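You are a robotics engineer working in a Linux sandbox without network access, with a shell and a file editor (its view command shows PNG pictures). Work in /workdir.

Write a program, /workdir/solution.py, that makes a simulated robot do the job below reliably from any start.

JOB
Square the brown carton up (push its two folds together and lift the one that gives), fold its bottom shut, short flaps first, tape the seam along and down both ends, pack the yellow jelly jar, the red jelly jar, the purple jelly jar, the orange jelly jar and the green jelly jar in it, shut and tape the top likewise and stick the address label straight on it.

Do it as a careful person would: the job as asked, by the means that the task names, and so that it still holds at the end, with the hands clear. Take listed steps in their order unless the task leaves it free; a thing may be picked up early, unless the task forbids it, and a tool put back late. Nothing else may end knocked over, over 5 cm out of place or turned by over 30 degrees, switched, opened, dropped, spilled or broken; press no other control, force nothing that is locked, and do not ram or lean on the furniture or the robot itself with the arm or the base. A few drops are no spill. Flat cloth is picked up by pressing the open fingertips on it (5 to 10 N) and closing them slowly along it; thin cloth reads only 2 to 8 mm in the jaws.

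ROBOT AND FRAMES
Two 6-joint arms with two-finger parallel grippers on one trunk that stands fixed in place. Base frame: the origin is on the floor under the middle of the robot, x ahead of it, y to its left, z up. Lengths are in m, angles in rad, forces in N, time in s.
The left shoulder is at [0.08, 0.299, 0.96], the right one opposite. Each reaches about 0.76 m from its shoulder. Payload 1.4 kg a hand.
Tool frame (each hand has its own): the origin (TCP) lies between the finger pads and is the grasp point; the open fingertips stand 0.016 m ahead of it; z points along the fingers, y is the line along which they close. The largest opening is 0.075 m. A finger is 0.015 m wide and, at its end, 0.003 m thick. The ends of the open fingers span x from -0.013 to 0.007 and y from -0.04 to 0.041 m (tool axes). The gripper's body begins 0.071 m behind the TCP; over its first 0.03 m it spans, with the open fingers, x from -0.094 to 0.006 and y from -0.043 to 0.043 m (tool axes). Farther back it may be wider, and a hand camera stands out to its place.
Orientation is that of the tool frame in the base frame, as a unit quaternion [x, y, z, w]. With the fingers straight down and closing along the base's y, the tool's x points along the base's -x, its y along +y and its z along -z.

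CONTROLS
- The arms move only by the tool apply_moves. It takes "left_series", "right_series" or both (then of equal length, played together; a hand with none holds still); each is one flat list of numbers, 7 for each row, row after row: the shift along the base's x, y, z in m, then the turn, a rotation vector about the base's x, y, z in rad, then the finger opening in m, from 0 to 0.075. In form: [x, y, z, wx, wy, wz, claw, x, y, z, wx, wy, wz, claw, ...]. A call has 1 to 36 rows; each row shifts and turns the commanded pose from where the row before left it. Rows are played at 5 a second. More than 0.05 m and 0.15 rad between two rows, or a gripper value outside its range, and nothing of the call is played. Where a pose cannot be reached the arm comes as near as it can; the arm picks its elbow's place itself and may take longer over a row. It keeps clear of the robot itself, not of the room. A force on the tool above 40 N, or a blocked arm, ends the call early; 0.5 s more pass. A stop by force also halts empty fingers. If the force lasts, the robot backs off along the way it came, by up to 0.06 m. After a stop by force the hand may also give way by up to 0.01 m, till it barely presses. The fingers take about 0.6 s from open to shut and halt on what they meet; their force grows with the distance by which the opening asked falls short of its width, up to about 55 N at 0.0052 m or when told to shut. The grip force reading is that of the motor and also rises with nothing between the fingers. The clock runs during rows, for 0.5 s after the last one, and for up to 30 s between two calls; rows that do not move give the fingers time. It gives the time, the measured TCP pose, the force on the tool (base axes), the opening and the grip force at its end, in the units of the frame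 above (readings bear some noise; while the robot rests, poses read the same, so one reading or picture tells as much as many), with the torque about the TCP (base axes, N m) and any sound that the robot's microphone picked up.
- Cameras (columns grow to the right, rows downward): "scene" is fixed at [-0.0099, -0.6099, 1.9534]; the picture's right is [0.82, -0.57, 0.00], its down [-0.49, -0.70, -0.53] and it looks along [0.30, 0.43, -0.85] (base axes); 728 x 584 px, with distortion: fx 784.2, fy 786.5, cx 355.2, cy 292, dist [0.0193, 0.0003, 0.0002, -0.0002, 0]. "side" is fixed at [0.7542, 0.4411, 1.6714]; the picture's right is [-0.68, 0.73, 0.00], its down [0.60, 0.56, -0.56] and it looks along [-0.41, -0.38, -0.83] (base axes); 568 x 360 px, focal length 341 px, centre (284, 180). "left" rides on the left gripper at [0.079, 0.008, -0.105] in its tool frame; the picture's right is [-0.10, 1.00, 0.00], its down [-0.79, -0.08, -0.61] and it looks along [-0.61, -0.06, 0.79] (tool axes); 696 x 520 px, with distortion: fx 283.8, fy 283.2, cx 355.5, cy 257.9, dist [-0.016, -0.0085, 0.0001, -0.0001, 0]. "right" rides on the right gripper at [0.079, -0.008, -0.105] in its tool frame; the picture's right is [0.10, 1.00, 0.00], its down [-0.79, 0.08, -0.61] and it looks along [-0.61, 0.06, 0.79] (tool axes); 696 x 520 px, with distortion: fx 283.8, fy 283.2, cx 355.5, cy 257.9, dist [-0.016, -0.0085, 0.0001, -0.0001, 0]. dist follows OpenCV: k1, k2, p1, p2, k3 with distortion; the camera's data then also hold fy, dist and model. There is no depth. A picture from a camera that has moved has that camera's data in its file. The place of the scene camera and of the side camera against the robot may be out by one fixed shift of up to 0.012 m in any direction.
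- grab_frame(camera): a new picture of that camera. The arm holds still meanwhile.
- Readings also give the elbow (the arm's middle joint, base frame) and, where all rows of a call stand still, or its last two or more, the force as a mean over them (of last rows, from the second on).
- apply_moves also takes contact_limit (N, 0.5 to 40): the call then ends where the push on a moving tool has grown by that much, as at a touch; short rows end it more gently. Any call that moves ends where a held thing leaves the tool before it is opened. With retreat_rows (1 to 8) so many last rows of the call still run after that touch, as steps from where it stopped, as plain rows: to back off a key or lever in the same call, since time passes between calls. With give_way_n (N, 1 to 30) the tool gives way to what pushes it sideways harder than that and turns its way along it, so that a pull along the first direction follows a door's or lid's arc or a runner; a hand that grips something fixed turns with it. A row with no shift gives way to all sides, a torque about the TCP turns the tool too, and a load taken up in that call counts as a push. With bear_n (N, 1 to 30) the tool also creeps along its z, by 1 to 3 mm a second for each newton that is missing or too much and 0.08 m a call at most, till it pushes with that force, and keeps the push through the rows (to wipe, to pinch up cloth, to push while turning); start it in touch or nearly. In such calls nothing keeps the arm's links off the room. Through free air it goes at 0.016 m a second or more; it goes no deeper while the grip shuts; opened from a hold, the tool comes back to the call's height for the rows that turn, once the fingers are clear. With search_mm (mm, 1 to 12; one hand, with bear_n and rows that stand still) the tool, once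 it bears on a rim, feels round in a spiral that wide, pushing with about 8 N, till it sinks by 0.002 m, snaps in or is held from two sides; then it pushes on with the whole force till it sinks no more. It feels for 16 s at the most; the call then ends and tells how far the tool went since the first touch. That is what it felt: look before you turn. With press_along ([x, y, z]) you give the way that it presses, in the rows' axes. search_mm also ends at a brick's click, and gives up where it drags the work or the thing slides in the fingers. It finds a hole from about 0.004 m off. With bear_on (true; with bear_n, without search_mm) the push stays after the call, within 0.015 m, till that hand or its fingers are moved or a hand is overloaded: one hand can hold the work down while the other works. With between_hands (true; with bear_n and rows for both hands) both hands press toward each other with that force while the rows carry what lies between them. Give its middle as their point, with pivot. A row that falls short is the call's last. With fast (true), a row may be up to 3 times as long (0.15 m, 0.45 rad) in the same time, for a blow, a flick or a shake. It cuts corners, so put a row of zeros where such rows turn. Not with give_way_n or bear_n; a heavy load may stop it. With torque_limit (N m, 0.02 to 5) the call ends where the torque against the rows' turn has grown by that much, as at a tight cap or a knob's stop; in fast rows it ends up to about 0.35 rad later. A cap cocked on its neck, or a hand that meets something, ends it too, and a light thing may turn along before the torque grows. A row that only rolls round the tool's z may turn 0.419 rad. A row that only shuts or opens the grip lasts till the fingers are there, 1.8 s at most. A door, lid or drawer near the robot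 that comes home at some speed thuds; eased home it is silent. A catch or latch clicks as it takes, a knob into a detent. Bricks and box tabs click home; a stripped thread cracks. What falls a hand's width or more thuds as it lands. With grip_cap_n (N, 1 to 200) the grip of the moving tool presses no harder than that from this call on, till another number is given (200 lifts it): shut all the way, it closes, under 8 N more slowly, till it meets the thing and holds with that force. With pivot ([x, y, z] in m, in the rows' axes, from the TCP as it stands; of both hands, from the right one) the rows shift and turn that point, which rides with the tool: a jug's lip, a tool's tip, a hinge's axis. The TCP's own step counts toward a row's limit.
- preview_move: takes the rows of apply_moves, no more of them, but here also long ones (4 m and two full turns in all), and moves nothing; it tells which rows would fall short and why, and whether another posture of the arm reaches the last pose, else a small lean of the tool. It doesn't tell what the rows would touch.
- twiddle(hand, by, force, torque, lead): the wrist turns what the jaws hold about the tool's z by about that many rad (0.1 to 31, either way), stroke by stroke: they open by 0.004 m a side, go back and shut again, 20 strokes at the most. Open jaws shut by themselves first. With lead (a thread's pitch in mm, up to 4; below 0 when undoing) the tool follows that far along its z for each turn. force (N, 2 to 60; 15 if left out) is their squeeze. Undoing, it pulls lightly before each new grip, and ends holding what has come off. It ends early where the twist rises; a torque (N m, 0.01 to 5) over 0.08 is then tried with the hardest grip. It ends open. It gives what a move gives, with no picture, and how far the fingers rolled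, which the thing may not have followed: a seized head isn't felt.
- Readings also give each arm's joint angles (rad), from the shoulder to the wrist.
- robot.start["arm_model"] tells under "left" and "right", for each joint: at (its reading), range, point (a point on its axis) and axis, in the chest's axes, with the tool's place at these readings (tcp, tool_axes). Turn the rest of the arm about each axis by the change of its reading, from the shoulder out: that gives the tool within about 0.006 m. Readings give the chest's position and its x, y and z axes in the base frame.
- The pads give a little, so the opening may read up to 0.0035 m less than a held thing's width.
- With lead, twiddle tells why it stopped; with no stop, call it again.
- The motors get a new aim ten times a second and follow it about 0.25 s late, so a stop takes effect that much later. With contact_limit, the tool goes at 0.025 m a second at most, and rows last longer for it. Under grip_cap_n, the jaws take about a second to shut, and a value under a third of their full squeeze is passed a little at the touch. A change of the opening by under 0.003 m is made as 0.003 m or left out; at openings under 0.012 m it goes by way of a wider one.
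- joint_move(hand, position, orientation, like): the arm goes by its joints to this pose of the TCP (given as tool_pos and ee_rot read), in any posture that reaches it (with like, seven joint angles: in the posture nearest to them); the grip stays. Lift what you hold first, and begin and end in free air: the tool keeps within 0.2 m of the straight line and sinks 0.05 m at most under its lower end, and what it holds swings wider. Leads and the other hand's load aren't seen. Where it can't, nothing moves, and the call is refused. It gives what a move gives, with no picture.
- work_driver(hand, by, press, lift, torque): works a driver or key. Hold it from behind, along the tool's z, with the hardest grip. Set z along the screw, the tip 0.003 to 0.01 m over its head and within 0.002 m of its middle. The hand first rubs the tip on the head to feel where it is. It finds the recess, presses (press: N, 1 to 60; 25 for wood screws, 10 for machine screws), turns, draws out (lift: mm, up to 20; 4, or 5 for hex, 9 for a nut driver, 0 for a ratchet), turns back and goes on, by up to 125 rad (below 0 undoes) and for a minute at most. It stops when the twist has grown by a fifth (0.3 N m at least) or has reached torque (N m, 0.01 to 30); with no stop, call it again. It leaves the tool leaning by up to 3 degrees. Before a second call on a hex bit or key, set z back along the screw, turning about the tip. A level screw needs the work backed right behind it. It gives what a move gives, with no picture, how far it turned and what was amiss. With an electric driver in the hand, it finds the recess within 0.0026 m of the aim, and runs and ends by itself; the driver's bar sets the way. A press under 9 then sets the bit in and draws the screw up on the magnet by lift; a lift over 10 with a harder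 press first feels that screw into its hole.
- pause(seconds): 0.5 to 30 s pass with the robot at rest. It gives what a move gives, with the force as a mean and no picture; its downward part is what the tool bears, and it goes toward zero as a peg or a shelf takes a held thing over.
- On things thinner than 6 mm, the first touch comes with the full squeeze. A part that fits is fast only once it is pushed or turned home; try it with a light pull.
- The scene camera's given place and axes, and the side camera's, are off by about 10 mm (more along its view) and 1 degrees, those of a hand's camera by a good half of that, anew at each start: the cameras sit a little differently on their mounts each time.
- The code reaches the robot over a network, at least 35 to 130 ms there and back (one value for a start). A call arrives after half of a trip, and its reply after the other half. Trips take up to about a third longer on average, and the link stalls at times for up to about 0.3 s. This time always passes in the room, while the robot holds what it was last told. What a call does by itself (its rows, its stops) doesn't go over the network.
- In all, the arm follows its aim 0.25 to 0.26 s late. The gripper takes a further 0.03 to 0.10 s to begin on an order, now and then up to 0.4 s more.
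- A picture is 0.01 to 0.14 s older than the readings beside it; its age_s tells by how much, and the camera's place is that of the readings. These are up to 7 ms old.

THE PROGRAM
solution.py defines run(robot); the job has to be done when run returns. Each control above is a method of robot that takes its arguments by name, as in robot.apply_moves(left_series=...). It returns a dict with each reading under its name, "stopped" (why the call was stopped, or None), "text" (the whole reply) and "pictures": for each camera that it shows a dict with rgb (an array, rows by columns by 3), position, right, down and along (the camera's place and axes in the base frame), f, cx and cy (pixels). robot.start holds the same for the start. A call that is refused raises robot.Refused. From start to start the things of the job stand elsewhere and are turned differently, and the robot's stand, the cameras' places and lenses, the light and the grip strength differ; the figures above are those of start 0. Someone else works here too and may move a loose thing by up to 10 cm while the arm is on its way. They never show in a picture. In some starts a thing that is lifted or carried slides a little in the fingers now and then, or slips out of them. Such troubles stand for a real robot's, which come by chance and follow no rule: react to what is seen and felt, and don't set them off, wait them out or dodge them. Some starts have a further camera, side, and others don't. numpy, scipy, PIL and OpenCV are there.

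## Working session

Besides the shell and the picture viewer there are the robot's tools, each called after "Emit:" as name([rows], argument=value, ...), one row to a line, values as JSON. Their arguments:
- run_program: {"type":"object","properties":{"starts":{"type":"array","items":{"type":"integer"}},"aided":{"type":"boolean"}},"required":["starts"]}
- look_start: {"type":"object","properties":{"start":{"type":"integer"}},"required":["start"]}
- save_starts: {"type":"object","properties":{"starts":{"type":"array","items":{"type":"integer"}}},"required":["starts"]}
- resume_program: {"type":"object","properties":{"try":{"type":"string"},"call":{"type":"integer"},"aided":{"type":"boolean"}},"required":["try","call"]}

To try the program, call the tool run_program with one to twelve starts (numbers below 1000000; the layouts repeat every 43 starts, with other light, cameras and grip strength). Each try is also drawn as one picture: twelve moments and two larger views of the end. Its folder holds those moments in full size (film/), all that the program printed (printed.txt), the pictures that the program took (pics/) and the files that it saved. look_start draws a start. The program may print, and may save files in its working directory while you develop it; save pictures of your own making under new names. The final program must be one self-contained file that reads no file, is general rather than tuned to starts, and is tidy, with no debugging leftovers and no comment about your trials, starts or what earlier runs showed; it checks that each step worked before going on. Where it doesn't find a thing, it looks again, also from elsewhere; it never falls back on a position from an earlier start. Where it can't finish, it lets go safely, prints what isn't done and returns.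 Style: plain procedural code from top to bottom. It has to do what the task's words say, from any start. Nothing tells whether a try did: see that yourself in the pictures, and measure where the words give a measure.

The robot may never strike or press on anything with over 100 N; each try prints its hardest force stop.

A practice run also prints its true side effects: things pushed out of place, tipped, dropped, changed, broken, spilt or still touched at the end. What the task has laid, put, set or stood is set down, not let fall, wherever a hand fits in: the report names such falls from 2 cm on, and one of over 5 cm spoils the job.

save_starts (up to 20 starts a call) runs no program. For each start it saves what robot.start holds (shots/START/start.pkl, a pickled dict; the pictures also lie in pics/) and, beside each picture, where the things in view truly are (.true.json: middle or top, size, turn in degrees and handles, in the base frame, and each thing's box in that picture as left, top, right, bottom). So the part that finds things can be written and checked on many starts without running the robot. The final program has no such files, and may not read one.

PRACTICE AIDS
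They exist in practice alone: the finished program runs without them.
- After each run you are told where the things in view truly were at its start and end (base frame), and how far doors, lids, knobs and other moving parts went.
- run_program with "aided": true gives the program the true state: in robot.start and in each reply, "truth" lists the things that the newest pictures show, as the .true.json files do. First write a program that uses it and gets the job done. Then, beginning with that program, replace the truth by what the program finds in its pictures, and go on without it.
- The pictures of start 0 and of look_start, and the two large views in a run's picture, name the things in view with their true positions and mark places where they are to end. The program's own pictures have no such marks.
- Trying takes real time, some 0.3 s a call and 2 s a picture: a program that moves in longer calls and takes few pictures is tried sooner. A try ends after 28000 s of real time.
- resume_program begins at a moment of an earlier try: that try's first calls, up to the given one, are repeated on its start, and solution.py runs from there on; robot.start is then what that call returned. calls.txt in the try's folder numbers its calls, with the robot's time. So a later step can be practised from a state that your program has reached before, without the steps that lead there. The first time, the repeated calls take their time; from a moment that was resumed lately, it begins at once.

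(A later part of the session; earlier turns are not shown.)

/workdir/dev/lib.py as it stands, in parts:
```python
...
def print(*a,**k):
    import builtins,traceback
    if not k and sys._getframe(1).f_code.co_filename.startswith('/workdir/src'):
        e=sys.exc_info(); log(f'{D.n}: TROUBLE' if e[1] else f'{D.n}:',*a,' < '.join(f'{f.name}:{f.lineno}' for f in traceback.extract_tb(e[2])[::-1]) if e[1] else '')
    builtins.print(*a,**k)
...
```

```bash
cd /workdir && for r in 134_start141 134_start140 134_start136; do echo == $r; grep -n "snap\|STEP\|TROUBLE" runs/$r/log.txt | cut -c1-200 | head -60; done
```

```text
== 134_start141
2:0: STEP 0 finding the things 0 0
5:40: STEP 1 squaring the carton up 62 190
31:132: STEP 2 shutting and taping the bottom 189 321
66:284: roll [89. -2. 19.] h[-3 -5 -5]r[-1 -3 -1] err[0 1 0] y1.2 s-2 t90 snap, rip
72:290: roll [ 59. -0. 119.] h[-3 -6 -7]r[-3 -3 -3] err[0 1 0] y1.2 s-2 t90 snap
80:305: roll [88. -1. 18.] h[-2 -4 -5]r[-3 -1 -4] err[-1 1 0] y0.9 s-2 t90 snap, rip
86:311: roll [ 60. -1. 119.] h[-4 -5 -7]r[-3 -3 -7] err[-1 1 0] y0.9 s-2 t90 snap
87:311: TROUBLE shut and tape: the tape was not laid in one piece tape_right_half:222 < shut_and_tape:114 < persist:61
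102:371: roll [90. -1. 19.] h[-3 -7 -5]r[-2 -2 -1] err[-3 0 0] y-0.7 s0 t90 snap, rip
108:377: roll [ 61. 2. 120.] h[-4 -6 -8]r[-5 -2 -5] err[-3 0 0] y-0.7 s0 t90 snap
116:391: roll [86. -1. 20.] h[-4 -6 -5]r[-2 -5 -2] err[-4 0 0] y-0.8 s0 t90 snap, rip
122:397: roll [ 62. 1. 118.] h[-4 -7 -7]r[-5 -3 -4] err[-4 0 0] y-0.8 s0 t90 snap
123:397: TROUBLE shut and tape: the tape was not laid in one piece tape_right_half:222 < shut_and_tape:114 < persist:61
138:459: roll [87. 0. 19.] h[-3 -6 -5]r[-3 -2 -1] err[-4 0 0] y-0.4 s0 t90 snap, rip
144:465: roll [ 61. 3. 117.] h[-3 -6 -8]r[-3 -2 -3] err[-3 0 0] y-0.4 s0 t90 snap
152:482: roll [89. 0. 19.] h[-3 -5 -7]r[-4 -2 -2] err[-4 1 0] y-0.5 s0 t90 snap, rip
158:488: roll [ 60. -0. 120.] h[-4 -7 -7]r[-3 -2 -3] err[-4 0 0] y-0.5 s0 t90 snap
159:488: TROUBLE shut and tape: the tape was not laid in one piece tape_right_half:222 < shut_and_tape:114 < persist:61
174:553: roll [88. -0. 19.] h[-3 -5 -6]r[-2 -2 -1] err[-3 0 0] y-0.8 s-0 t90 snap, rip
180:559: roll [ 57. 1. 118.] h[-3 -5 -8]r[-4 -2 -3] err[-2 0 0] y-0.8 s-0 t90 snap
188:576: roll [89. -0. 19.] h[-3 -5 -6]r[-4 -2 -1] err[-2 1 0] y-1.0 s0 t90 snap, rip
194:582: roll [ 57. -2. 118.] h[-4 -6 -8]r[-5 -2 -3] err[-2 1 0] y-1.0 s0 t90 snap
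195:582: TROUBLE shut and tape: the tape was not laid in one piece tape_right_half:222 < shut_and_tape:114 < persist:61
209:645: roll [85. 2. 20.] h[-4 -4 -6]r[-4 -2 0] err[-3 0 0] y-0.9 s-0 t90 snap, rip
216:652: roll [ 60. -1. 118.] h[-3 -6 -6]r[-4 -2 -2] err[-4 0 0] y-0.9 s-0 t90 snap
224:672: roll [89. 0. 19.] h[-3 -5 -6]r[-4 -2 -3] err[-3 1 0] y-0.6 s-0 t90 snap, rip
230:678: roll [ 60. -2. 119.] h[-4 -5 -7]r[-4 -3 -5] err[-2 0 0] y-0.6 s-0 t90 snap
231:678: TROUBLE shut and tape: the tape was not laid in one piece tape_right_half:222 < shut_and_tape:114 < persist:61
246:744: roll [90. -1. 19.] h[-2 -5 -6]r[-3 0 0] err[-3 0 0] y-0.6 s-0 t90 snap, rip
252:750: roll [ 60. -3. 118.] h[-3 -6 -7]r[-4 -3 -3] err[-3 0 0] y-0.6 s-0 t90 snap
260:769: roll [92. -1. 18.] h[-2 -4 -7]r[-3 0 -3] err[-3 0 0] y-0.4 s-0 t90 snap, rip
266:775: roll [ 59. -1. 118.] h[-4 -5 -8]r[-5 -2 -3] err[-3 0 0] y-0.4 s-0 t90 snap
267:775: TROUBLE shut and tape: the tape was not laid in one piece tape_right_half:222 < shut_and_tape:114 < persist:61
282:837: roll [88. 1. 19.] h[-2 -4 -5]r[-3 -3 -4] err[-2 0 0] y-1.0 s-0 t90 snap, rip
288:843: roll [ 56. -2. 120.] h[-3 -5 -7]r[-4 -3 -3] err[-2 0 0] y-1.0 s-0 t90 snap
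296:860: roll [92. 1. 19.] h[-4 -4 -6]r[-2 0 -2] err[-2 1 0] y-0.6 s-0 t90 snap, rip
302:866: roll [ 60. -3. 114.] h[-3 -5 -7]r[-4 -1 -2] err[-2 0 0] y-0.6 s-0 t90 snap
303:866: TROUBLE shut and tape: the tape was not laid in one piece tape_right_half:222 < shut_and_tape:114 < persist:61
== 134_start140
2:0: STEP 0 finding the things 0 0
5:40: STEP 1 squaring the carton up 64 171
35:156: STEP 2 shutting and taping the bottom 229 334
78:324: roll [ 62. 3. 120.] h[-1 -6 -8]r[-1 -4 -2] err[-2 3 2] y0.8 s-2 t90 snap
92:367: roll [ 2. 1. 123.] h[-4 3 7]r[-2 -2 3] err[-1 1 2] y1.1 s-2 t90 snap
97:396: STEP 3 turning the carton over 593 836
105:437: STEP 4 packing the yellow jar 666 911
115:465: STEP 5 packing the red jar 705 948
125:497: STEP 6 packing the purple jar 746 991
133:526: STEP 7 packing the orange jar 788 1034
141:555: STEP 8 packing the green jar 837 1077
149:583: STEP 9 shutting and taping the top 878 1115
181:750: roll [129. 1. -36.] h[-5 -3 -4]r[-4 -3 -3] err[0 2 3] y0.9 s-1 t90 rip, snap, rip
191:763: roll [ 61. -1. 115.] h[-2 -6 -5]r[1 -4 -3] err[0 2 3] y0.9 s-1 t90 snap
195:776: roll [129. -1. -36.] h[-6 -4 -2]r[-7 -2 -9] err[0 1 3] y0.8 s-1 t90 rip, snap, rip
205:789: roll [ 62. 2. 117.] h[-4 -5 -4]r[-3 -4 -9] err[1 1 3] y0.8 s-1 t90 snap
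206:789: TROUBLE shut and tape: the tape was not laid in one piece tape_right_half:222 < shut_and_tape:114 < persist:61
217:849: roll [129. -0. -34.] h[-5 -3 -4]r[-4 -5 0] err[-1 1 3] y-0.3 s-0 t90 rip, snap, rip
227:860: roll [ 60. -1. 118.] h[-2 -6 -6]r[-2 -3 -1] err[-1 1 3] y-0.3 s-0 t90 snap
231:870: roll [129. 1. -35.] h[-6 -3 -3]r[-6 -2 -7] err[0 1 3] y0.2 s-0 t90 rip, snap, rip
241:881: roll [ 60. -0. 119.] h[-4 -5 -6]r[-4 -3 -10] err[0 1 3] y0.2 s-0 t90 snap
242:881: TROUBLE shut and tape: the tape was not laid in one piece tape_right_half:222 < shut_and_tape:114 < persist:61
253:941: roll [129. 1. -35.] h[-5 -4 -5]r[-4 -4 -1] err[0 0 3] y-0.1 s-0 t90 rip, snap, rip
263:951: roll [ 60. -1. 118.] h[-1 -5 -7]r[-1 -3 -2] err[0 0 3] y-0.1 s-0 t90 snap
267:963: roll [129. -0. -34.] h[-5 -3 -4]r[-4 -4 -2] err[0 1 3] y-0.0 s-0 t90 rip, snap, rip
277:974: roll [ 59. -2. 116.] h[-1 -6 -6]r[0 -4 -2] err[0 1 3] y-0.0 s-0 t90 snap
278:974: TROUBLE shut and tape: the tape was not laid in one piece tape_right_half:222 < shut_and_tape:114 < persist:61
289:1033: roll [130. -1. -36.] h[-5 -4 -5]r[-5 -3 -1] err[-1 1 3] y-0.3 s-0 t90 rip, snap, rip
299:1043: roll [ 61. -2. 117.] h[-1 -6 -7]r[-2 -2 -1] err[-1 1 3] y-0.3 s-0 t90 snap
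303:1057: roll [128. 0. -33.] h[-7 -5 -3]r[-7 -5 -6] err[0 1 3] y-0.1 s-0 t90 rip, snap, rip
307:1063: roll [92. 2. 19.] h[-5 -5 -4]r[-3 -3 -9] err[0 1 3] y-0.1 s-0 t90 snap, rip
313:1069: roll [ 63. -0. 117.] h[-3 -7 -6]r[-5 -4 -11] err[0 1 3] y-0.1 s-0 t90 snap
314:1069: TROUBLE shut and tape: the tape was not laid in one piece tape_right_half:222 < shut_and_tape:114 < persist:61
325:1128: roll [129. 2. -34.] h[-4 -3 -5]r[-4 -4 -1] err[-1 1 3] y0.3 s-0 t90 rip, snap, rip
335:1140: roll [ 61. 0. 116.] h[-1 -5 -6]r[0 -3 -3] err[-1 1 3] y0.3 s-0 t90 snap
339:1154: roll [128. 0. -34.] h[-5 -3 -4]r[-5 -4 -3] err[0 1 3] y0.2 s-0 t90 rip, snap, rip
349:1165: roll [ 59. -2. 117.] h[-2 -6 -6]r[-4 -5 -4] err[0 1 3] y0.2 s-0 t90 snap
350:1165: TROUBLE shut and tape: the tape was not laid in one piece tape_right_half:222 < shut_and_tape:114 < persist:61
361:1224: roll [128. 1. -34.] h[-4 -4 -4]r[-4 -5 -1] err[-1 1 3] y-0.2 s-0 t90 rip, snap, rip
371:1239: roll [ 59. -2. 118.] h[-1 -6 -7]r[-1 -4 -1] err[-1 1 3] y-0.2 s-0 t90 snap
375:1253: roll [129. 1. -36.] h[-6 -3 -4]r[-6 -2 -6] err[0 2 3] y-0.2 s-0 t90 rip, snap, rip
385:1267: roll [ 62. -0. 116.] h[-2 -5 -6]r[-2 -2 -8] err[0 2 3] y-0.2 s-0 t90 snap
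386:1267: TROUBLE shut and tape: the tape was not laid in one piece tape_right_half:222 < shut_and_tape:114 < persist:61
397:1331: roll [130. 1. -35.] h[-5 -4 -4]r[-5 -3 -3] err[-2 1 3] y-0.6 s-0 t90 rip, snap, rip
407:1346: roll [ 61. 0. 117.] h[-1 -5 -6]r[-3 -5 -5] err[-2 1 3] y-0.6 s-0 t90 snap
411:1360: roll [129. 1. -36.] h[-5 -3 -4]r[-5 -2 -3] err[-1 1 3] y-0.4 s-0 t90 rip, snap, rip
421:1370: roll [ 59. -1. 118.] h[-2 -5 -5]r[-3 -3 -5] err[-1 1 3] y-0.4 s-0 t90 snap
422:1370: TROUBLE shut and tape: the tape was not laid in one piece tape_right_half:222 < shut_and_tape:114 < persist:61
== 134_start136
2:0: STEP 0 finding the things 0 0
5:40: STEP 1 squaring the carton up 65 186
27:110: STEP 2 shutting and taping the bottom 164 297
63:272: roll [93. 4. 20.] h[-7 -3 -4]r[-6 -2 -14] err[0 0 2] y0.4 s-1 t90 snap, rip
69:278: roll [ 60. 0. 119.] h[-3 -4 -4]r[-2 -3 -11] err[0 0 2] y0.4 s-1 t90 snap
81:307: TROUBLE shut and tape: the tape was not laid in one piece tape_right_half:222 < shut_and_tape:114 < persist:61
102:376: roll [ 61. -3. 116.] h[-2 -4 -3]r[-3 -4 -3] err[-2 0 2] y0.3 s-0 t90 snap
116:422: roll [ 3. 1. 121.] h[-6 2 4]r[-6 0 3] err[-1 -2 2] y0.1 s-0 t90 snap
121:453: STEP 3 turning the carton over 678 1007
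129:489: STEP 4 packing the yellow jar 745 1076
137:518: STEP 5 packing the red jar 784 1113
151:567: STEP 6 packing the purple jar 856 1176
159:593: STEP 7 packing the orange jar 894 1211
167:620: STEP 8 packing the green jar 935 1246
175:651: STEP 9 shutting and taping the top 978 1286
206:808: roll [129. -1. -36.] h[-2 0 -1]r[-3 -2 -7] err[1 -2 3] y-0.7 s0 t90 rip, snap, rip
216:818: roll [ 63. 2. 116.] h[-3 -3 -4]r[-3 -2 -8] err[1 -2 3] y-0.7 s0 t90 snap
226:842: roll [127. 3. -38.] h[-3 0 1]r[-2 -3 -10] err[1 -1 3] y-0.6 s0 t90 rip, snap, rip
230:847: roll [89. 9. 22.] h[-10 -3 -4]r[-11 0 -20] err[1 -1 3] y-0.6 s0 t90 snap, rip
236:853: roll [ 61. 1. 117.] h[-7 -4 -3]r[-4 -4 -16] err[1 -1 3] y-0.6 s0 t90 snap
237:853: TROUBLE shut and tape: the tape was not laid in one piece tape_right_half:222 < shut_and_tape:114 < persist:61
248:907: roll [128. -3. -39.] h[-2 -1 -1]r[-3 -3 3] err[-1 -1 3] y0.3 s-1 t90 rip, snap, rip
258:920: roll [ 63. 0. 116.] h[-3 -4 -3]r[-2 -4 1] err[-1 -1 3] y0.3 s-1 t90 snap
262:931: roll [128. -2. -37.] h[-3 -1 0]r[-3 0 -5] err[0 -1 3] y-0.1 s-1 t90 rip, snap, rip
272:941: roll [ 63. 1. 116.] h[-3 -3 -2]r[-3 -3 -8] err[0 -1 3] y-0.1 s-1 t90 snap
273:941: TROUBLE shut and tape: the tape was not laid in one piece tape_right_half:222 < shut_and_tape:114 < persist:61
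284:996: roll [129. -3. -38.] h[-3 -1 0]r[-1 -2 -5] err[-1 -1 3] y0.1 s-1 t90 rip, snap, rip
294:1007: roll [ 62. 1. 119.] h[-3 -4 -3]r[-1 -4 -8] err[-1 -1 3] y0.1 s-1 t90 snap
298:1020: roll [128. -3. -37.] h[-3 -1 0]r[-3 0 -3] err[0 -1 3] y-0.1 s-1 t90 rip, snap, rip
308:1031: roll [ 62. 0. 117.] h[-3 -3 -3]r[-3 -4 -8] err[0 -1 3] y-0.1 s-1 t90 snap
309:1031: TROUBLE shut and tape: the tape was not laid in one piece tape_right_half:222 < shut_and_tape:114 < persist:61
320:1090: roll [130. -2. -37.] h[-3 0 0]r[-3 0 -5] err[-1 0 3] y0.1 s-1 t90 rip, snap, rip
330:1101: roll [ 62. 0. 118.] h[-4 -4 -3]r[-5 -3 -10] err[-1 0 3] y0.1 s-1 t90 snap
334:1112: roll [128. -2. -36.] h[-3 0 0]r[-2 -2 -5] err[0 0 3] y-0.2 s-1 t90 rip, snap, rip
344:1122: roll [ 62. 1. 118.] h[-13 -4 -2]r[-15 -5 -11] err[0 0 3] y-0.2 s-1 t90 snap
345:1122: TROUBLE shut and tape: the tape was not laid in one piece tape_right_half:222 < shut_and_tape:114 < persist:61
358:1188: roll [129. -3. -36.] h[-2 -1 -1]r[-1 -3 2] err[-2 -1 3] y-0.0 s-1 t90 rip, snap, rip, rip
368:1203: roll [ 64. -1. 116.] h[-3 -4 -3]r[-1 -2 -3] err[-2 -1 3] y-0.0 s-1 t90 snap
372:1214: roll [128. -3. -37.] h[-4 0 0]r[-2 -4 -4] err[0 -1 3] y-0.2 s-1 t90 rip, snap, rip
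382:1226: roll [ 63. 0. 119.] h[-3 -4 -2]r[-3 -3 -8] err[0 -1 3] y-0.2 s-1 t90 snap
383:1226: TROUBLE shut and tape: the tape was not laid in one piece tape_right_half:222 < shut_and_tape:114 < persist:61
394:1289: roll [129. -2. -36.] h[-3 0 -1]r[-5 -1 -6] err[0 -2 3] y-0.2 s-1 t90 rip, snap, rip
404:1299: roll [ 63. 2. 118.] h[-3 -3 -3]r[-2 -1 -10] err[0 -2 3] y-0.2 s-1 t90 snap
414:1329: roll [127. 4. -36.] h[-3 0 0]r[-2 -3 -12] err[0 -1 3] y-0.2 s-1 t90 rip, snap, rip
424:1344: roll [ 64. 0. 116.] h[-4 -4 -2]r[-3 -1 -16] err[0 -1 3] y-0.2 s-1 t90 snap
425:1344: TROUBLE shut and tape: the tape was not laid in one piece tape_right_half:222 < shut_and_tape:114 < persist:61
436:1407: roll [130. -5. -39.] h[-3 0 -1]r[-2 -1 -6] err[-1 -1 3] y0.4 s-1 t90 snap, rip, snap, rip
446:1422: roll [ 65. 2. 119.] h[-3 -3 -3]r[-2 -5 -10] err[-2 -1 3] y0.4 s-1 t90 snap
460:1451: roll [ 65. -1. 115.] h[-3 -4 -3]r[-3 -4 -10] err[0 -1 3] y-0.3 s-1 t90 snap
474:1496: roll [ -4. 2. 115.] h[-11 1 1]r[-11 -1 3] err[1 -1 3] y-0.5 s-1 t90 snap
479:1529: STEP 10 sticking the label on 2236 3244
```

```bash
cd /workdir && sed -n 176,206p runs/134_start140/log.txt | cut -c1-170; echo; sed -n 63,78p runs/134_start140/log.txt | cut -c1-170; echo; sed -n 58,73p runs/134_start141/log.txt | cut -c1-170; cat dev/post.py
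```

```text
735: tape gun 0.9 0.8
735: thing tape gun h[2 -2 1]r[2 -1 1]
745: see 0.65 (0.428,0.026) t-0 y-117 s91 [90 90 90 94] | err[0 2 3] y0.9 s-1 t90 bt90 ft85 lb90 lt90 rt90
745: gun 0.53 [ 0.5 -1.9 -0.2 0.3] h[-2 -4 -5]r[-2 -1 2] h[-4 -4 -5]r[-4 -1 0]
749: roll [130. 2. -49.] h[-4 -4 -4]r[-3 -2 -1] err[0 2 3] y0.9 s-1 t90
750: roll [129. 1. -36.] h[-5 -3 -4]r[-4 -3 -3] err[0 2 3] y0.9 s-1 t90 rip, snap, rip
751: roll [127. -1. -7.] h[-3 -4 -5]r[-3 -4 2] err[0 2 3] y0.9 s-1 t90 rip
752: roll [96. 0. 27.] h[-3 -4 -6]r[-1 -3 0] err[0 2 3] y0.9 s-1 t90
756: roll [84. 5. 23.] h[-2 -4 -6]r[-2 -3 -1] err[0 2 3] y0.9 s-1 t90
757: roll [93. 2. 16.] h[-2 -5 -4]r[-4 -2 -2] err[0 2 3] y0.9 s-1 t90 rip
758: roll [79. 3. 16.] h[-1 -5 -4]r[-2 -4 -1] err[0 2 3] y0.9 s-1 t90
759: roll [58. 3. 17.] h[-2 -5 -4]r[-3 -4 -2] err[0 2 3] y0.9 s-1 t90 rip
760: roll [37. 1. 16.] h[-2 -4 -5]r[-3 -4 1] err[0 2 3] y0.9 s-1 t90 rip
761: roll [16. 2. 16.] h[-2 -5 -4]r[-1 -2 -2] err[0 2 3] y0.9 s-1 t90 rip
762: roll [13. 2. 32.] h[-2 -5 -4]r[-1 -5 -1] err[0 2 3] y0.9 s-1 t90
763: roll [ 61. -1. 115.] h[-2 -6 -5]r[1 -4 -3] err[0 2 3] y0.9 s-1 t90 snap
769: see 0.65 (0.427,0.026) t-0 y-117 s91 [90 90 90 94] | err[0 1 3] y0.8 s-1 t90 bt90 ft90 lb90 lt90 rt90
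769: gun 0.53 [ 1.6 -1.7 -0.5 0.5] h[-3 -4 -4]r[-3 -2 0] h[-5 -4 -2]r[-5 -2 -6]
775: roll [128. -0. -49.] h[-6 -5 -2]r[-6 -2 -6] err[0 1 3] y0.8 s-1 t90
776: roll [129. -1. -36.] h[-6 -4 -2]r[-7 -2 -9] err[0 1 3] y0.8 s-1 t90 rip, snap, rip
777: roll [129. -1. -10.] h[-5 -4 -3]r[-6 -3 -7] err[0 1 3] y0.8 s-1 t90 rip
778: roll [97. -3. 25.] h[-5 -5 -3]r[-3 -4 -7] err[0 1 3] y0.8 s-1 t90
782: roll [88. 2. 18.] h[-4 -5 -3]r[-4 -2 -6] err[0 1 3] y0.8 s-1 t90
783: roll [92. 4. 19.] h[-5 -5 -3]r[-4 -2 -6] err[0 1 3] y0.8 s-1 t90 rip
784: roll [78. 5. 18.] h[-4 -6 -3]r[-4 -3 -5] err[0 1 3] y0.8 s-1 t90
785: roll [57. 4. 18.] h[-4 -5 -3]r[-5 -5 -5] err[0 1 3] y0.8 s-1 t90 rip
786: roll [37. 3. 18.] h[-4 -5 -3]r[-3 -4 -7] err[0 1 3] y0.8 s-1 t90 rip
787: roll [17. 3. 17.] h[-3 -5 -3]r[-3 -3 -5] err[0 1 3] y0.8 s-1 t90 rip
788: roll [15. 6. 30.] h[-4 -5 -3]r[-5 -2 -7] err[0 1 3] y0.8 s-1 t90
789: roll [ 62. 2. 117.] h[-4 -5 -4]r[-3 -4 -9] err[1 1 3] y0.8 s-1 t90 snap
789: TROUBLE shut and tape: the tape was not laid in one piece tape_right_half:222 < shut_and_tape:114 < persist:61

298: tape gun 0.91 0.81
298: thing tape gun h[1 -3 1]r[0 -1 1]
309: see 0.62 (0.425,0.035) t-0 y-118 s87 [90 90 90 92] | err[-1 3 2] y0.8 s-2 t90 bb85 fb90 lb90 rb90
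309: gun 0.52 [-0. -1.4 0.4 0. ] h[-2 -5 -6]r[-2 -2 0] h[-4 -4 -6]r[-4 -2 1]
313: roll [128. 1. -48.] h[-3 -4 -5]r[-5 -3 0] err[-1 3 2] y0.8 s-2 t90
314: roll [128. 0. -34.] h[-4 -4 -5]r[-4 -4 -1] err[-1 3 2] y0.8 s-2 t90 rip
315: roll [126. 0. -5.] h[-3 -4 -6]r[-2 -6 2] err[-1 3 2] y0.8 s-2 t90 rip
316: roll [95. 0. 28.] h[-3 -5 -6]r[-1 -4 2] err[-1 3 2] y0.8 s-2 t90
317: roll [84. 3. 23.] h[-1 -4 -7]r[-1 -3 2] err[-1 3 2] y0.8 s-2 t90
318: roll [91. 2. 18.] h[-3 -5 -6]r[-2 -3 0] err[-1 3 2] y0.8 s-2 t90 rip
319: roll [78. 3. 18.] h[-2 -5 -7]r[-2 -3 -2] err[-1 3 2] y0.8 s-2 t90
320: roll [56. 3. 18.] h[-2 -5 -7]r[0 -5 -1] err[-1 3 2] y0.8 s-2 t90 rip
321: roll [36. 3. 17.] h[-2 -5 -7]r[-1 -3 -1] err[-2 3 2] y0.8 s-2 t90 rip
322: roll [16. 3. 17.] h[-1 -5 -7]r[-3 -3 0] err[-2 3 2] y0.8 s-2 t90 rip
323: roll [14. 3. 31.] h[-2 -5 -6]r[-1 -2 -1] err[-2 3 2] y0.8 s-2 t90
324: roll [ 62. 3. 120.] h[-1 -6 -8]r[-1 -4 -2] err[-2 3 2] y0.8 s-2 t90 snap

265: thing tape gun h[0 0 2]r[2 -1 2]
275: see 0.64 (0.413,0.031) t0 y-116 s87 [90 90 90 91] | err[0 1 0] y1.2 s-2 t90 bb85 fb90 lb90 rb90
275: gun 0.55 [ 0.2 -3.7 -1. 1.4] h[0 -3 -6]r[-1 1 -3] h[-4 -4 -5]r[-5 0 -3]
278: roll [128. 2. -49.] h[-4 -5 -4]r[-3 -4 1] err[0 1 0] y1.2 s-2 t90
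279: roll [127. 2. -34.] h[-7 -6 -5]r[-7 -6 -3] err[0 1 0] y1.2 s-2 t90 rip
280: roll [128. -0. -7.] h[-4 -4 -5]r[-4 -4 -1] err[0 1 0] y1.2 s-2 t90 rip
281: roll [94. -0. 28.] h[-4 -4 -5]r[-2 -4 -1] err[0 1 0] y1.2 s-2 t90
283: roll [82. 5. 25.] h[-2 -5 -5]r[-2 -1 -1] err[0 1 0] y1.2 s-2 t90
284: roll [89. -2. 19.] h[-3 -5 -5]r[-1 -3 -1] err[0 1 0] y1.2 s-2 t90 snap, rip
285: roll [71. -2. 19.] h[-2 -6 -4]r[-3 -3 0] err[0 1 0] y1.2 s-2 t90 rip
286: roll [49. -1. 19.] h[-2 -7 -3]r[-1 -2 0] err[0 1 0] y1.2 s-2 t90 rip
287: roll [30. 1. 18.] h[-2 -5 -4]r[-2 -3 0] err[0 1 0] y1.2 s-2 t90 rip
288: roll [ 8. 2. 19.] h[-1 -6 -3]r[-2 -4 1] err[0 1 0] y1.2 s-2 t90 rip
289: roll [13. 6. 29.] h[-3 -5 -5]r[-2 -3 -2] err[0 1 0] y1.2 s-2 t90
290: roll [ 59. -0. 119.] h[-3 -6 -7]r[-3 -3 -3] err[0 1 0] y1.2 s-2 t90 snap
296: see 0.66 (0.413,0.031) t-0 y-116 s87 [90 90 90 91] | err[-1 1 0] y0.9 s-2 t90 bb90 fb90 lb90 rb90
"post.py RUN(e.g. 105_start17 or - for newest) from to : tips in the carton's frame (mm), miss from aim, forces, truth per call"
import sys; sys.path.insert(0,'/workdir/dev')
from lib import *
def stream(f):
    f=open(f,'rb')
    try:
        while 1: yield pickle.load(f)
    except EOFError: pass
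def opened(r):
    r=sorted(glob.glob("/workdir/runs/"+("*" if r=="-" else r if "start" in r else r+"*")))[-1]
    return r,dict(stream(r+'/hist.pkl')),{x[0]:x[2:] for x in stream(r+'/replies.pkl')}
def state(H,P,n):
    vars(S).update(pickle.loads(H[n])); S.reply=P[max(k for k in P if k<=n)][0]
if __name__=='__main__':
    r,H,P=opened(sys.argv[1]); last={}
    for n in range(int(sys.argv[2]),int(sys.argv[3])+1):
        if n not in P or n not in H: continue
        state(H,P,n); o=f"{n} {P[n][1] if len(P[n])>1 else ''} "; b=ground(S.box) if S.box.stance == LYING and not os.environ.get('B') else S.box
        for h in HANDS:
            p,R=where(h); t=tip_in(b,h); a=(S.aim[h][0]+S.aim[h][1]@TIP-b.middle)@b.axes
            if h not in last or np.linalg.norm(p-last[h])>0.0007: o+=f"{h[0].upper()}{(t*1e3).round().astype(int)} e{((t-a)*1e3).round().astype(int)} r{np.degrees(np.linalg.norm(rotvec(R@S.aim[h][1].T))):.0f} F{(force(h)@b.axes).round().astype(int)} o{opening(h)*1e3:.0f} "
            last[h]=p
        print(' '.join((o+'| '+terr(S.box)+' '+tsum()+(' STOP' if S.reply['stopped'] else '')+' '+str(S.reply.get('heard',''))).split()).replace('[ ','['))
```

```bash
cd /workdir && sed -n 744,764p runs/134_start140/calls.txt | cut -c1-260; head -5 runs/134_start140/calls.txt | cut -c1-200; ls runs/134_start140 runs/134_start140/my | head -30; cat dev/lib.py
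```

```text
744 1092.6 s grab_frame
745 1092.7 s grab_frame
746 1094.5 s apply_moves
747 1095.5 s apply_moves
748 1096.5 s apply_moves
749 1097.7 s apply_moves
750 1099.5 s apply_moves
751 1101.7 s apply_moves
752 1103.9 s apply_moves
753 1104.9 s apply_moves
754 1105.9 s apply_moves
755 1106.8 s apply_moves
756 1108.0 s apply_moves
757 1109.0 s apply_moves
758 1110.4 s apply_moves
759 1111.8 s apply_moves
760 1113.2 s apply_moves
761 1114.6 s apply_moves
762 1116.8 s apply_moves
763 1119.0 s apply_moves
764 1121.2 s apply_moves
1 2.6 s apply_moves
2 3.7 s pause
3 3.8 s grab_frame
4 3.9 s grab_frame
5 6.3 s apply_moves
runs/134_start140:
calls.txt
film
film.png
hist.pkl
log.txt
my
printed.txt
replies.pkl
solution.py

runs/134_start140/my:
003_left.jpg
003_left.pkl
004_right.jpg
004_right.pkl
007_left.jpg
007_left.pkl
008_right.jpg
008_right.pkl
011_left.jpg
011_left.pkl
012_right.jpg
012_right.pkl
015_left.jpg
015_left.pkl
016_right.jpg
016_right.pkl
019_left.jpg
019_left.pkl
# dev harness: production parts + logging, resume, cached calibration
import inspect,glob,os,json,pickle,sys,hashlib,time
for _f in sorted(glob.glob('/workdir/src/*.py')): exec(compile(open(_f).read(),_f,'exec'))
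from PIL import Image
np.set_printoptions(precision=3,suppress=True,linewidth=200)
L,R_=LEFT,RIGHT
class D: n=0; hist={}; tag=''; quiet=False
def log(*a):
    with open('log.txt','a') as f: print(*a,file=f)
def truth(name): return [t for t in S.reply.get('truth',[]) if t['name']==name]
def t2m(p): return S.t2m[0]@vec(*p)+S.t2m[1]
def tsum():
    o={''.join(w[0] for w in t['name'].split()[2:4]):t['now'] for t in S.reply.get('truth',[]) if 'now' in t}
    return ' '.join(f'{k}{v:.0f}' for k,v in sorted(o.items()) if k not in('bw','lw') and (abs(v)>2 or k=='rw'))
def cerr(b):
    "model minus truth: middle (mm, carton axes), yaw, skew, true tilt"
    t=truth('brown carton')
    if not t or not hasattr(S,'t2m') or 'centre' not in t[0]: return None
    c=t2m(t[0]['centre']); k=min((6,9),key=lambda k:np.linalg.norm(b.boxes[k][0]-c))
    w={x['name'].split()[2]:x['now'] for x in S.reply['truth'] if x['name'].endswith(' wall')}
    sk=w.get('right',w.get('left',180-w.get('back',180-b.skew))); sk=sk if k==6 and (b.skew-90)*(sk-90)>-50 or b.skew<60 else 180-sk if b.under>45 else sk
    dy=(b.yaw-t[0]['yaw']-np.degrees(rotvec(S.t2m[0])[2])+90)%180-90; A=rot_z(-rad(dy))@b.axes
    mid=c+(1 if k==6 else -1)*A@vec(HALF_WIDTH*np.cos(rad(sk)),HALF_WIDTH*np.sin(rad(sk))+CARD/2,0)+A[:,2]*WALL/2
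    return np.r_[(b.middle-mid)@b.axes*1000,dy,b.skew-sk,t[0]['tilt']]
def terr(b):
    e=cerr(b)
    return '' if e is None else f"err{e[:3].round().astype(int)} y{e[3]:.1f} s{e[4]:.0f} t{e[5]:.0f}".replace('[ ','[')
def herr(name,p,R):
    "model minus truth (mm, thing axes)"
    if not hasattr(S,'t2m'): return ''
    f=lambda x:str((x*1000).round().astype(int)).replace('[ ','[')
    if name==GUN:
        t=truth('red tape gun')
        if not t or 'handles' not in t[0]: return ''
        a,b=(vec(-.1383,.0499,0)-(t2m(t[0]['centre'])-p)@R),(vec(-.232,.033,0)-(t2m(t[0]['handles'][0])-p)@R)
        return 'h'+f(b)+'r'+f(b+(a-b)*2.5)
    t=truth('address label' if name==LABEL else 'jelly jar'); c=p+R@vec(0,0,0.0325*(name!=LABEL))
    return f(min(((c-t2m(x['centre']))@R for x in t if 'centre' in x),key=np.linalg.norm,default=0*EZ))
def snap():
    D.hist[D.n]=pickle.dumps({k:v for k,v in vars(S).items() if k not in('robot','reply','views','points','doubt')})
    with open('hist.pkl','ab') as f: pickle.dump((D.n,D.hist[D.n]),f)
_call,_play,_look=call,play,look
def call(name,**a):
    if name=='grab_frame' and S.swaying: call('pause',seconds=0.5)
    snap(); r=_call(name,**a); D.n+=1
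    if r.get('stopped'): log(f'#{D.n}',name,str(r['stopped'])[:150])
    if name=='grab_frame':
        p=r['pictures'][a['camera']]; os.makedirs('my',exist_ok=True); Image.fromarray(p['rgb']).save(f"my/{D.n:03d}_{a['camera']}.jpg",quality=93,subsampling=0)
    return r
def show(hs,tag=''):
    r=S.reply; out=f"#{D.n} [{r['time_s']:.0f}] {tag} "
    for h in hs:
        p,R=where(h); c,Rc=S.aim[h][:2]
        out+=f"{h[0].upper()}{p} e{((p-c)*1000).round().astype(int)} r{np.degrees(np.linalg.norm(rotvec(R@Rc.T))):.0f} F{np.round(force(h)).astype(int)} o{opening(h)*1000:.0f} g{r[h+'_gripper_force']:.0f} "
    if r['stopped']: out+=' STOP '+str(r['stopped'])[:80]
    for k in r:
        if 'reach' in k or 'leant' in k or 'sound' in k or 'hear' in k: out+=f' {k[:60] if 'leant' in k else k[:24]}:{str(r[k])[:90]}'
    log(' '.join(out.split()).replace('[ ','['))
def caller(): return [f.function for f in inspect.stack(0)[2:] if f.function not in('move','move_both','push_with','shift','steer','<listcomp>')][0][:12]
def play(rows):
    try: _play(rows)
    finally:
        pickle.dump((D.n,S.command,{k:v for k,v in S.reply.items() if k!='pictures'},caller()),open('replies.pkl','ab'))
        if not D.quiet or S.reply['stopped'] or any('reach' in k or 'leant' in k for k in S.reply): show(rows,caller())
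def note(*a): log(f'{D.n}:',' '.join(' '.join(str(x.round(1) if isinstance(x,np.ndarray) and abs(x).max()>1 else x) for x in a).split()).replace('np.float64',''))
def look(hand,picture=None):
    v=_look(hand,picture)
    v['file']=os.path.abspath(f'my/{D.n:03d}_{hand}')
    if picture is None: pickle.dump({k:x for k,x in v.items() if k not in('rgb','smooth','free')},open(f"my/{D.n:03d}_{hand}.pkl",'wb'))
    return v
grab=look
def revive(V):
    S.held=getattr(S,'held',{h:balls() for h in HANDS})
    for i,v in enumerate(V):
        v['smooth']=cv2.GaussianBlur(v['rgb'].astype(np.float32),(0,0),0.7); v.setdefault('claw',0.075)
        if 'other arm' in v: v['arms']=v['other arm']
        if 'arms' not in v:
            o=V[i^1] if len(V)==20 else None; v['arms']=arm_balls(o['hand'],o['joints']+S.errors[o['hand']][:6],0.075) if o else balls()
        v['free']=free_pixels(v)
    return V
def lean(V): return [{k:x for k,x in v.items() if k not in('smooth','free')} for v in V]
_follow=follow_carton
def follow_carton(views,box,*spread):
    t0=time.time(); b,sc=_follow(views,box,*spread)
    pickle.dump(([v['file'] for v in views],box,spread,b,S.reply.get('truth',[]),getattr(S,'t2m',None)),open(f'my/{D.n:03d}_track.pkl','wb'))
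    note(f'see {sc:.2f} ({b.middle[0]:.3f},{b.middle[1]:.3f}) t{(b.table-S.table)*1000:.0f} y{b.yaw:.0f} s{b.skew:.0f}',b.flaps.round().astype(int),'|',terr(b),tsum())
    return b,sc
_calibrate=calibrate
def calibrate():
    f=S.cache
    if os.path.exists(f) and type(S.robot).__name__=='Fake':
        e,_,_,V=pickle.load(open(f,'rb')); S.errors.update(e); S.aim={h:(*where(h),WIDE,NO_PUSH) for h in HANDS}; return revive(V)
    return _calibrate()
def init(robot,src=None,n=None):
    begin(robot); D.n=0; D.hist={}; D.quiet=True
    if src:
        src=glob.glob(f'/workdir/runs/{src}*')[0]; f=open(src+'/hist.pkl','rb')
        try:
            while 1: k,v=pickle.load(f); D.hist[k]=v
        except EOFError: pass
        with open('hist.pkl','wb') as g:
            for k in D.hist:
                if k<n: pickle.dump((k,D.hist[k]),g)
        vars(S).update(pickle.loads(D.hist[n])); S.trim={h:v.copy() for h,v in S.trim.items()}; D.n=n; S.grip=getattr(S,'grip',{h:None for h in HANDS}); return
    fresh(robot); survey()
def fresh(robot):
    key=hashlib.md5(repr([robot.start['left_tool_pos'],robot.start['right_tool_pos'],robot.start['pictures']['left']['f']]).encode()).hexdigest()[:8]
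    S.cache=f'/workdir/cache/{key}.pkl'; log(os.getcwd(),key)
_survey=survey
def survey():
    T0=S.robot.start.get('truth',[]); n0=note; sc=[]; globals()['note']=lambda *a:sc.append(a[1])
    try: _survey()
    finally: globals()['note']=n0; note('survey',*sc,np.degrees(S.errors[LEFT][:6]).round().astype(int),np.degrees(S.errors[RIGHT][:6]).round().astype(int))
    P=np.array([t['centre'] for t in T0 if t['name'] in('jelly jar','address label') and 'centre' in t])
    if len(P)>2:
        M=np.array([t.p+EZ*0.032*(n!=LABEL) for n,t in S.things.items() if n!=GUN]); Q=M[cdist(P,M).argmin(1)]
        a,b=P-P.mean(0),Q-Q.mean(0); A=rot_z(np.arctan2(np.cross(a,b)[:,2].sum(),(a*b)[:,:2].sum())); S.t2m=(A,Q.mean(0)-A@P.mean(0)); note('t2m resid',(np.linalg.norm(P@A.T+S.t2m[1]-Q,axis=1)*1000).round())
STEPS[0]=(STEPS[0][0],survey)
def print(*a,**k):
    import builtins,traceback
    if not k and sys._getframe(1).f_code.co_filename.startswith('/workdir/src'):
        e=sys.exc_info(); log(f'{D.n}: TROUBLE' if e[1] else f'{D.n}:',*a,' < '.join(f'{f.name}:{f.lineno}' for f in traceback.extract_tb(e[2])[::-1]) if e[1] else '')
    builtins.print(*a,**k)
def job(robot,first=0,last=99):
    if first==0: begin(robot); D.n=0; D.hist={}; D.quiet=True; fresh(robot)
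    for k,(title,*step) in list(enumerate(STEPS))[first:last]: note('STEP',k,title,round(S.reply['time_s']),round(time.time()-T00)); persist(*step)
    note('ALL DONE')
T00=time.time()
def tip(p,R,off=(0,0,0.016)): return np.array(p)-R@np.array(off)
T=0.7345
def main(f):
    def run(robot):
        try: f(robot)
        except BaseException:
            import traceback; e=sys.exc_info(); log('FAIL',repr(e[1])[:300],' < '.join(f'{f.name}:{f.lineno}' for f in traceback.extract_tb(e[2])[::-1]))
        finally: snap(); log('end',D.n,round(S.reply['time_s']))
    return run
def why(hand,ws,boxes=(),others=balls()):
    "per waypoint: reserve(joint) and least gaps in mm (ball index)"
    o=[]
    for w in ws:
        q,st=motor_angles(hand,*w[:2]); m=np.minimum(q-JOINT_LOW,JOINT_HIGH-q); g=pose_balls(hand,w); s=f'r{reserve(hand,*w[:2]):.2f}j{m.argmin() if m.min()<8*st else "S"}'
        for n,a in (('T',([slab(S.table)],balls())),('R',(ROBOT_BOXES,balls())),('B',(boxes,balls())),('O',([],others))):
            d=gaps(g,*a)
            if d.min()<0.02: k=(d/np.minimum(0.4*g[:,3],0.01)).argmin(); s+=f' {n}{d[k]*1000:.0f}#{k}'
        o.append(s)
    return ' | '.join(o)
```

```bash
cd /workdir && cat > dev/strips.py <<'EOF'
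"true roller places (along, w, z) at the stations of each strip, and where it snapped"
import re,glob,sys,numpy as np
def nums(s): return [float(x) for x in re.findall(r'-?\d+\.?\d*',s)]
rows=[]
for r in sorted(sum((glob.glob(f'/workdir/runs/{a}*') for a in sys.argv[1:]),[])):
    step=None; cur=[]
    def flush():
        if len(cur)>=8: rows.append((r.split('/')[-1],step,list(cur)))
        cur.clear()
    for l in open(r+'/log.txt'):
        m=re.match(r'(\d+): STEP (\d+)',l)
        if m: flush(); step=int(m[2])
        if re.match(r'\d+: gun',l): flush()
        m=re.match(r'(\d+): roll \[(.*?)\] h\[.*?\]r\[(.*?)\] err\[(.*?)\] y\S+ s\S+ t\d+ ?(.*)',l)
        if m: cur.append((int(m[1]),np.array(nums(m[2])),np.array(nums(m[3])),np.array(nums(m[4])),m[5]))
    flush()
for name,step,c in rows:
    e=np.sign(c[0][1][0]); a=np.radians(28 if e>0 else 23); out=np.array([e,0,0]); Z=np.array([0,0,1.])
    ah=-(out*np.sin(a)+Z*np.cos(a)); A=np.column_stack([ah,np.cross(np.cross(out,Z),ah),np.cross(out,Z)])
    T=[(p-A@r+ce)*(e,1,1) for _,p,r,ce,_ in c]
    k=next((i for i,x in enumerate(c) if x[1][2]>15),None)
    if k is None or k<3 or k+3>len(c): continue
    f=lambda t:'(%4.0f %3.0f %3.0f)'%tuple(t)
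    print(name[:12].ljust(12),step,'R' if e>0 else 'L',str(c[0][0]).rjust(4),'start',f(T[k-3]),c[k-2][4].ljust(14),'wallend',f(T[k-1]),c[k-1][4].ljust(4),'down',f(T[k+1]),c[k+1][4].ljust(4),f(T[k+2]),c[k+2][4].ljust(9),c[k+3][4] if k+3<len(c) else '','skip %.0f'%(-T[k-1][2]+113.5-T[k+2][0]))
EOF
python3 dev/strips.py 133 134 > /tmp/s.txt; wc -l /tmp/s.txt; python3 - <<'EOF'
import re,numpy as np
L=open('/tmp/s.txt').read().splitlines()
for h in 'RL':
    M=[l for l in L if f' {h} ' in l]
    P=np.array([[float(x) for x in re.findall(r'-?\d+',' '.join(re.findall(r'\(.*?\)',l)))] for l in M]); sk=np.array([float(l.split()[-1]) for l in M])
    s1=np.array(['snap' in l.split('wallend')[0] for l in M]); s2=np.array(['snap' in l.split('wallend')[1] for l in M]); top=np.array([l.split()[1]=='9' for l in M])
    print(h,len(M),'mean',P.mean(0).round(),'\n sd',P.std(0).round(1))
    print(' start z top ok',np.sort(P[top&~s1,2]),'\n snap',np.sort(P[s1,2]),'bottom',np.sort(P[~top,2])[:8])
    print(' skip ok',np.sort(sk[~s2]),'\n snap',np.sort(sk[s2]))
EOF
grep "down.*snap" /tmp/s.txt | cut -c1-170 | awk 'NR%3==1 || !/141/'
```

```text
129 /tmp/s.txt
R 89 mean [128.   0. -49. 129.  -1.  -7.  86.  -0.  19.  92.  -2.  16.] 
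 sd [1.3 4.4 4.1 1.9 4.8 4.1 2.7 5.  3.  3.8 4.4 1.1]
 start z top ok [-48. -48. -48. -47. -46. -46. -46. -45. -44. -44. -44. -44. -44. -44.
 -43. -43. -42. -39. -38.] 
 snap [-52. -52. -51. -51. -51. -51. -51. -51. -51. -50. -50. -50. -50. -50.
 -50. -50. -50. -50. -50. -50. -50. -49. -49. -49. -49. -49. -49. -48.
 -48. -48. -48. -48. -47.] bottom [-60. -59. -57. -57. -56. -56. -55. -55.]
 skip ok [10. 13. 17. 18. 18. 19. 19. 20. 20. 21. 21. 22. 22. 23. 23. 23. 23. 23.
 23. 23. 23. 23. 23. 24. 24. 24. 24. 25. 25. 25. 25. 26. 26. 26. 27. 27.
 27. 27. 28. 28. 28. 29. 29. 29. 29. 29. 29. 30. 30. 30. 30. 30. 30. 30.
 30. 30. 31. 31. 31. 32. 32. 32. 33. 34. 34. 34. 34. 34. 34. 35. 35.] 
 snap [27. 30. 33. 35. 37. 38. 39. 40. 40. 41. 41. 41. 42. 42. 42. 44. 45. 46.]
L 40 mean [129.   3. -39. 131.   2.  -3.  97.   5.  18.  98.   1.  18.] 
 sd [1.1 2.7 2.6 1.8 3.1 3.  2.7 3.  1.  2.9 2.4 1.3]
 start z top ok [-45. -42. -42. -41. -41. -41. -41. -41. -41. -40. -40. -40. -39. -38.
 -38. -38. -36. -34.] 
 snap [] bottom [-46. -44. -43. -42. -41. -41. -40. -40.]
 skip ok [12. 12. 13. 15. 15. 16. 16. 16. 16. 16. 16. 17. 17. 18. 18. 18. 18. 19.
 19. 20. 20. 20. 20. 20. 20. 20. 21. 21. 21. 21. 22. 22. 22. 23. 24. 24.
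 25. 26. 27. 27.] 
 snap []
133_start124 9 R  782 start ( 126   1 -50) rip, snap, rip wallend ( 129   2  -8) rip  down (  85   0  18)      (  89  -1  17) snap, rip rip skip 33
134_start136 2 R  266 start ( 127 -11 -49) rip            wallend ( 131 -12  -8)      down (  83 -11  22)      (  92 -10  16) snap, rip  skip 30
134_start136 9 R  828 start ( 128  -6 -50) rip, snap, rip wallend ( 133  -8 -10) rip  down (  82 -11  16)      (  85 -12  15) snap, rip  skip 39
134_start140 9 R 1056 start ( 126  -4 -51) rip, snap, rip wallend ( 129  -7  -7) rip  down (  84  -6  18)      (  93  -6  18) snap, rip  skip 27
134_start141 2 R  364 start ( 127   3 -56) rip            wallend ( 128   1 -15) rip  down (  82   1  16)      (  88  -2  16) snap, rip rip skip 41
134_start141 2 R  476 start ( 128   3 -53) rip            wallend ( 126  -1 -12) rip  down (  81   1  15)      (  85  -1  15) snap, rip rip skip 40
134_start141 2 R  640 start ( 127   5 -55) rip            wallend ( 129   0 -17) rip  down (  82   2  16) snap, rip (  85  -2  15)           rip skip 45
134_start141 2 R  763 start ( 127  -2 -57) rip            wallend ( 128  -6 -16) rip  down (  82  -2  15)      (  88  -4  15) snap, rip rip skip 42
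```

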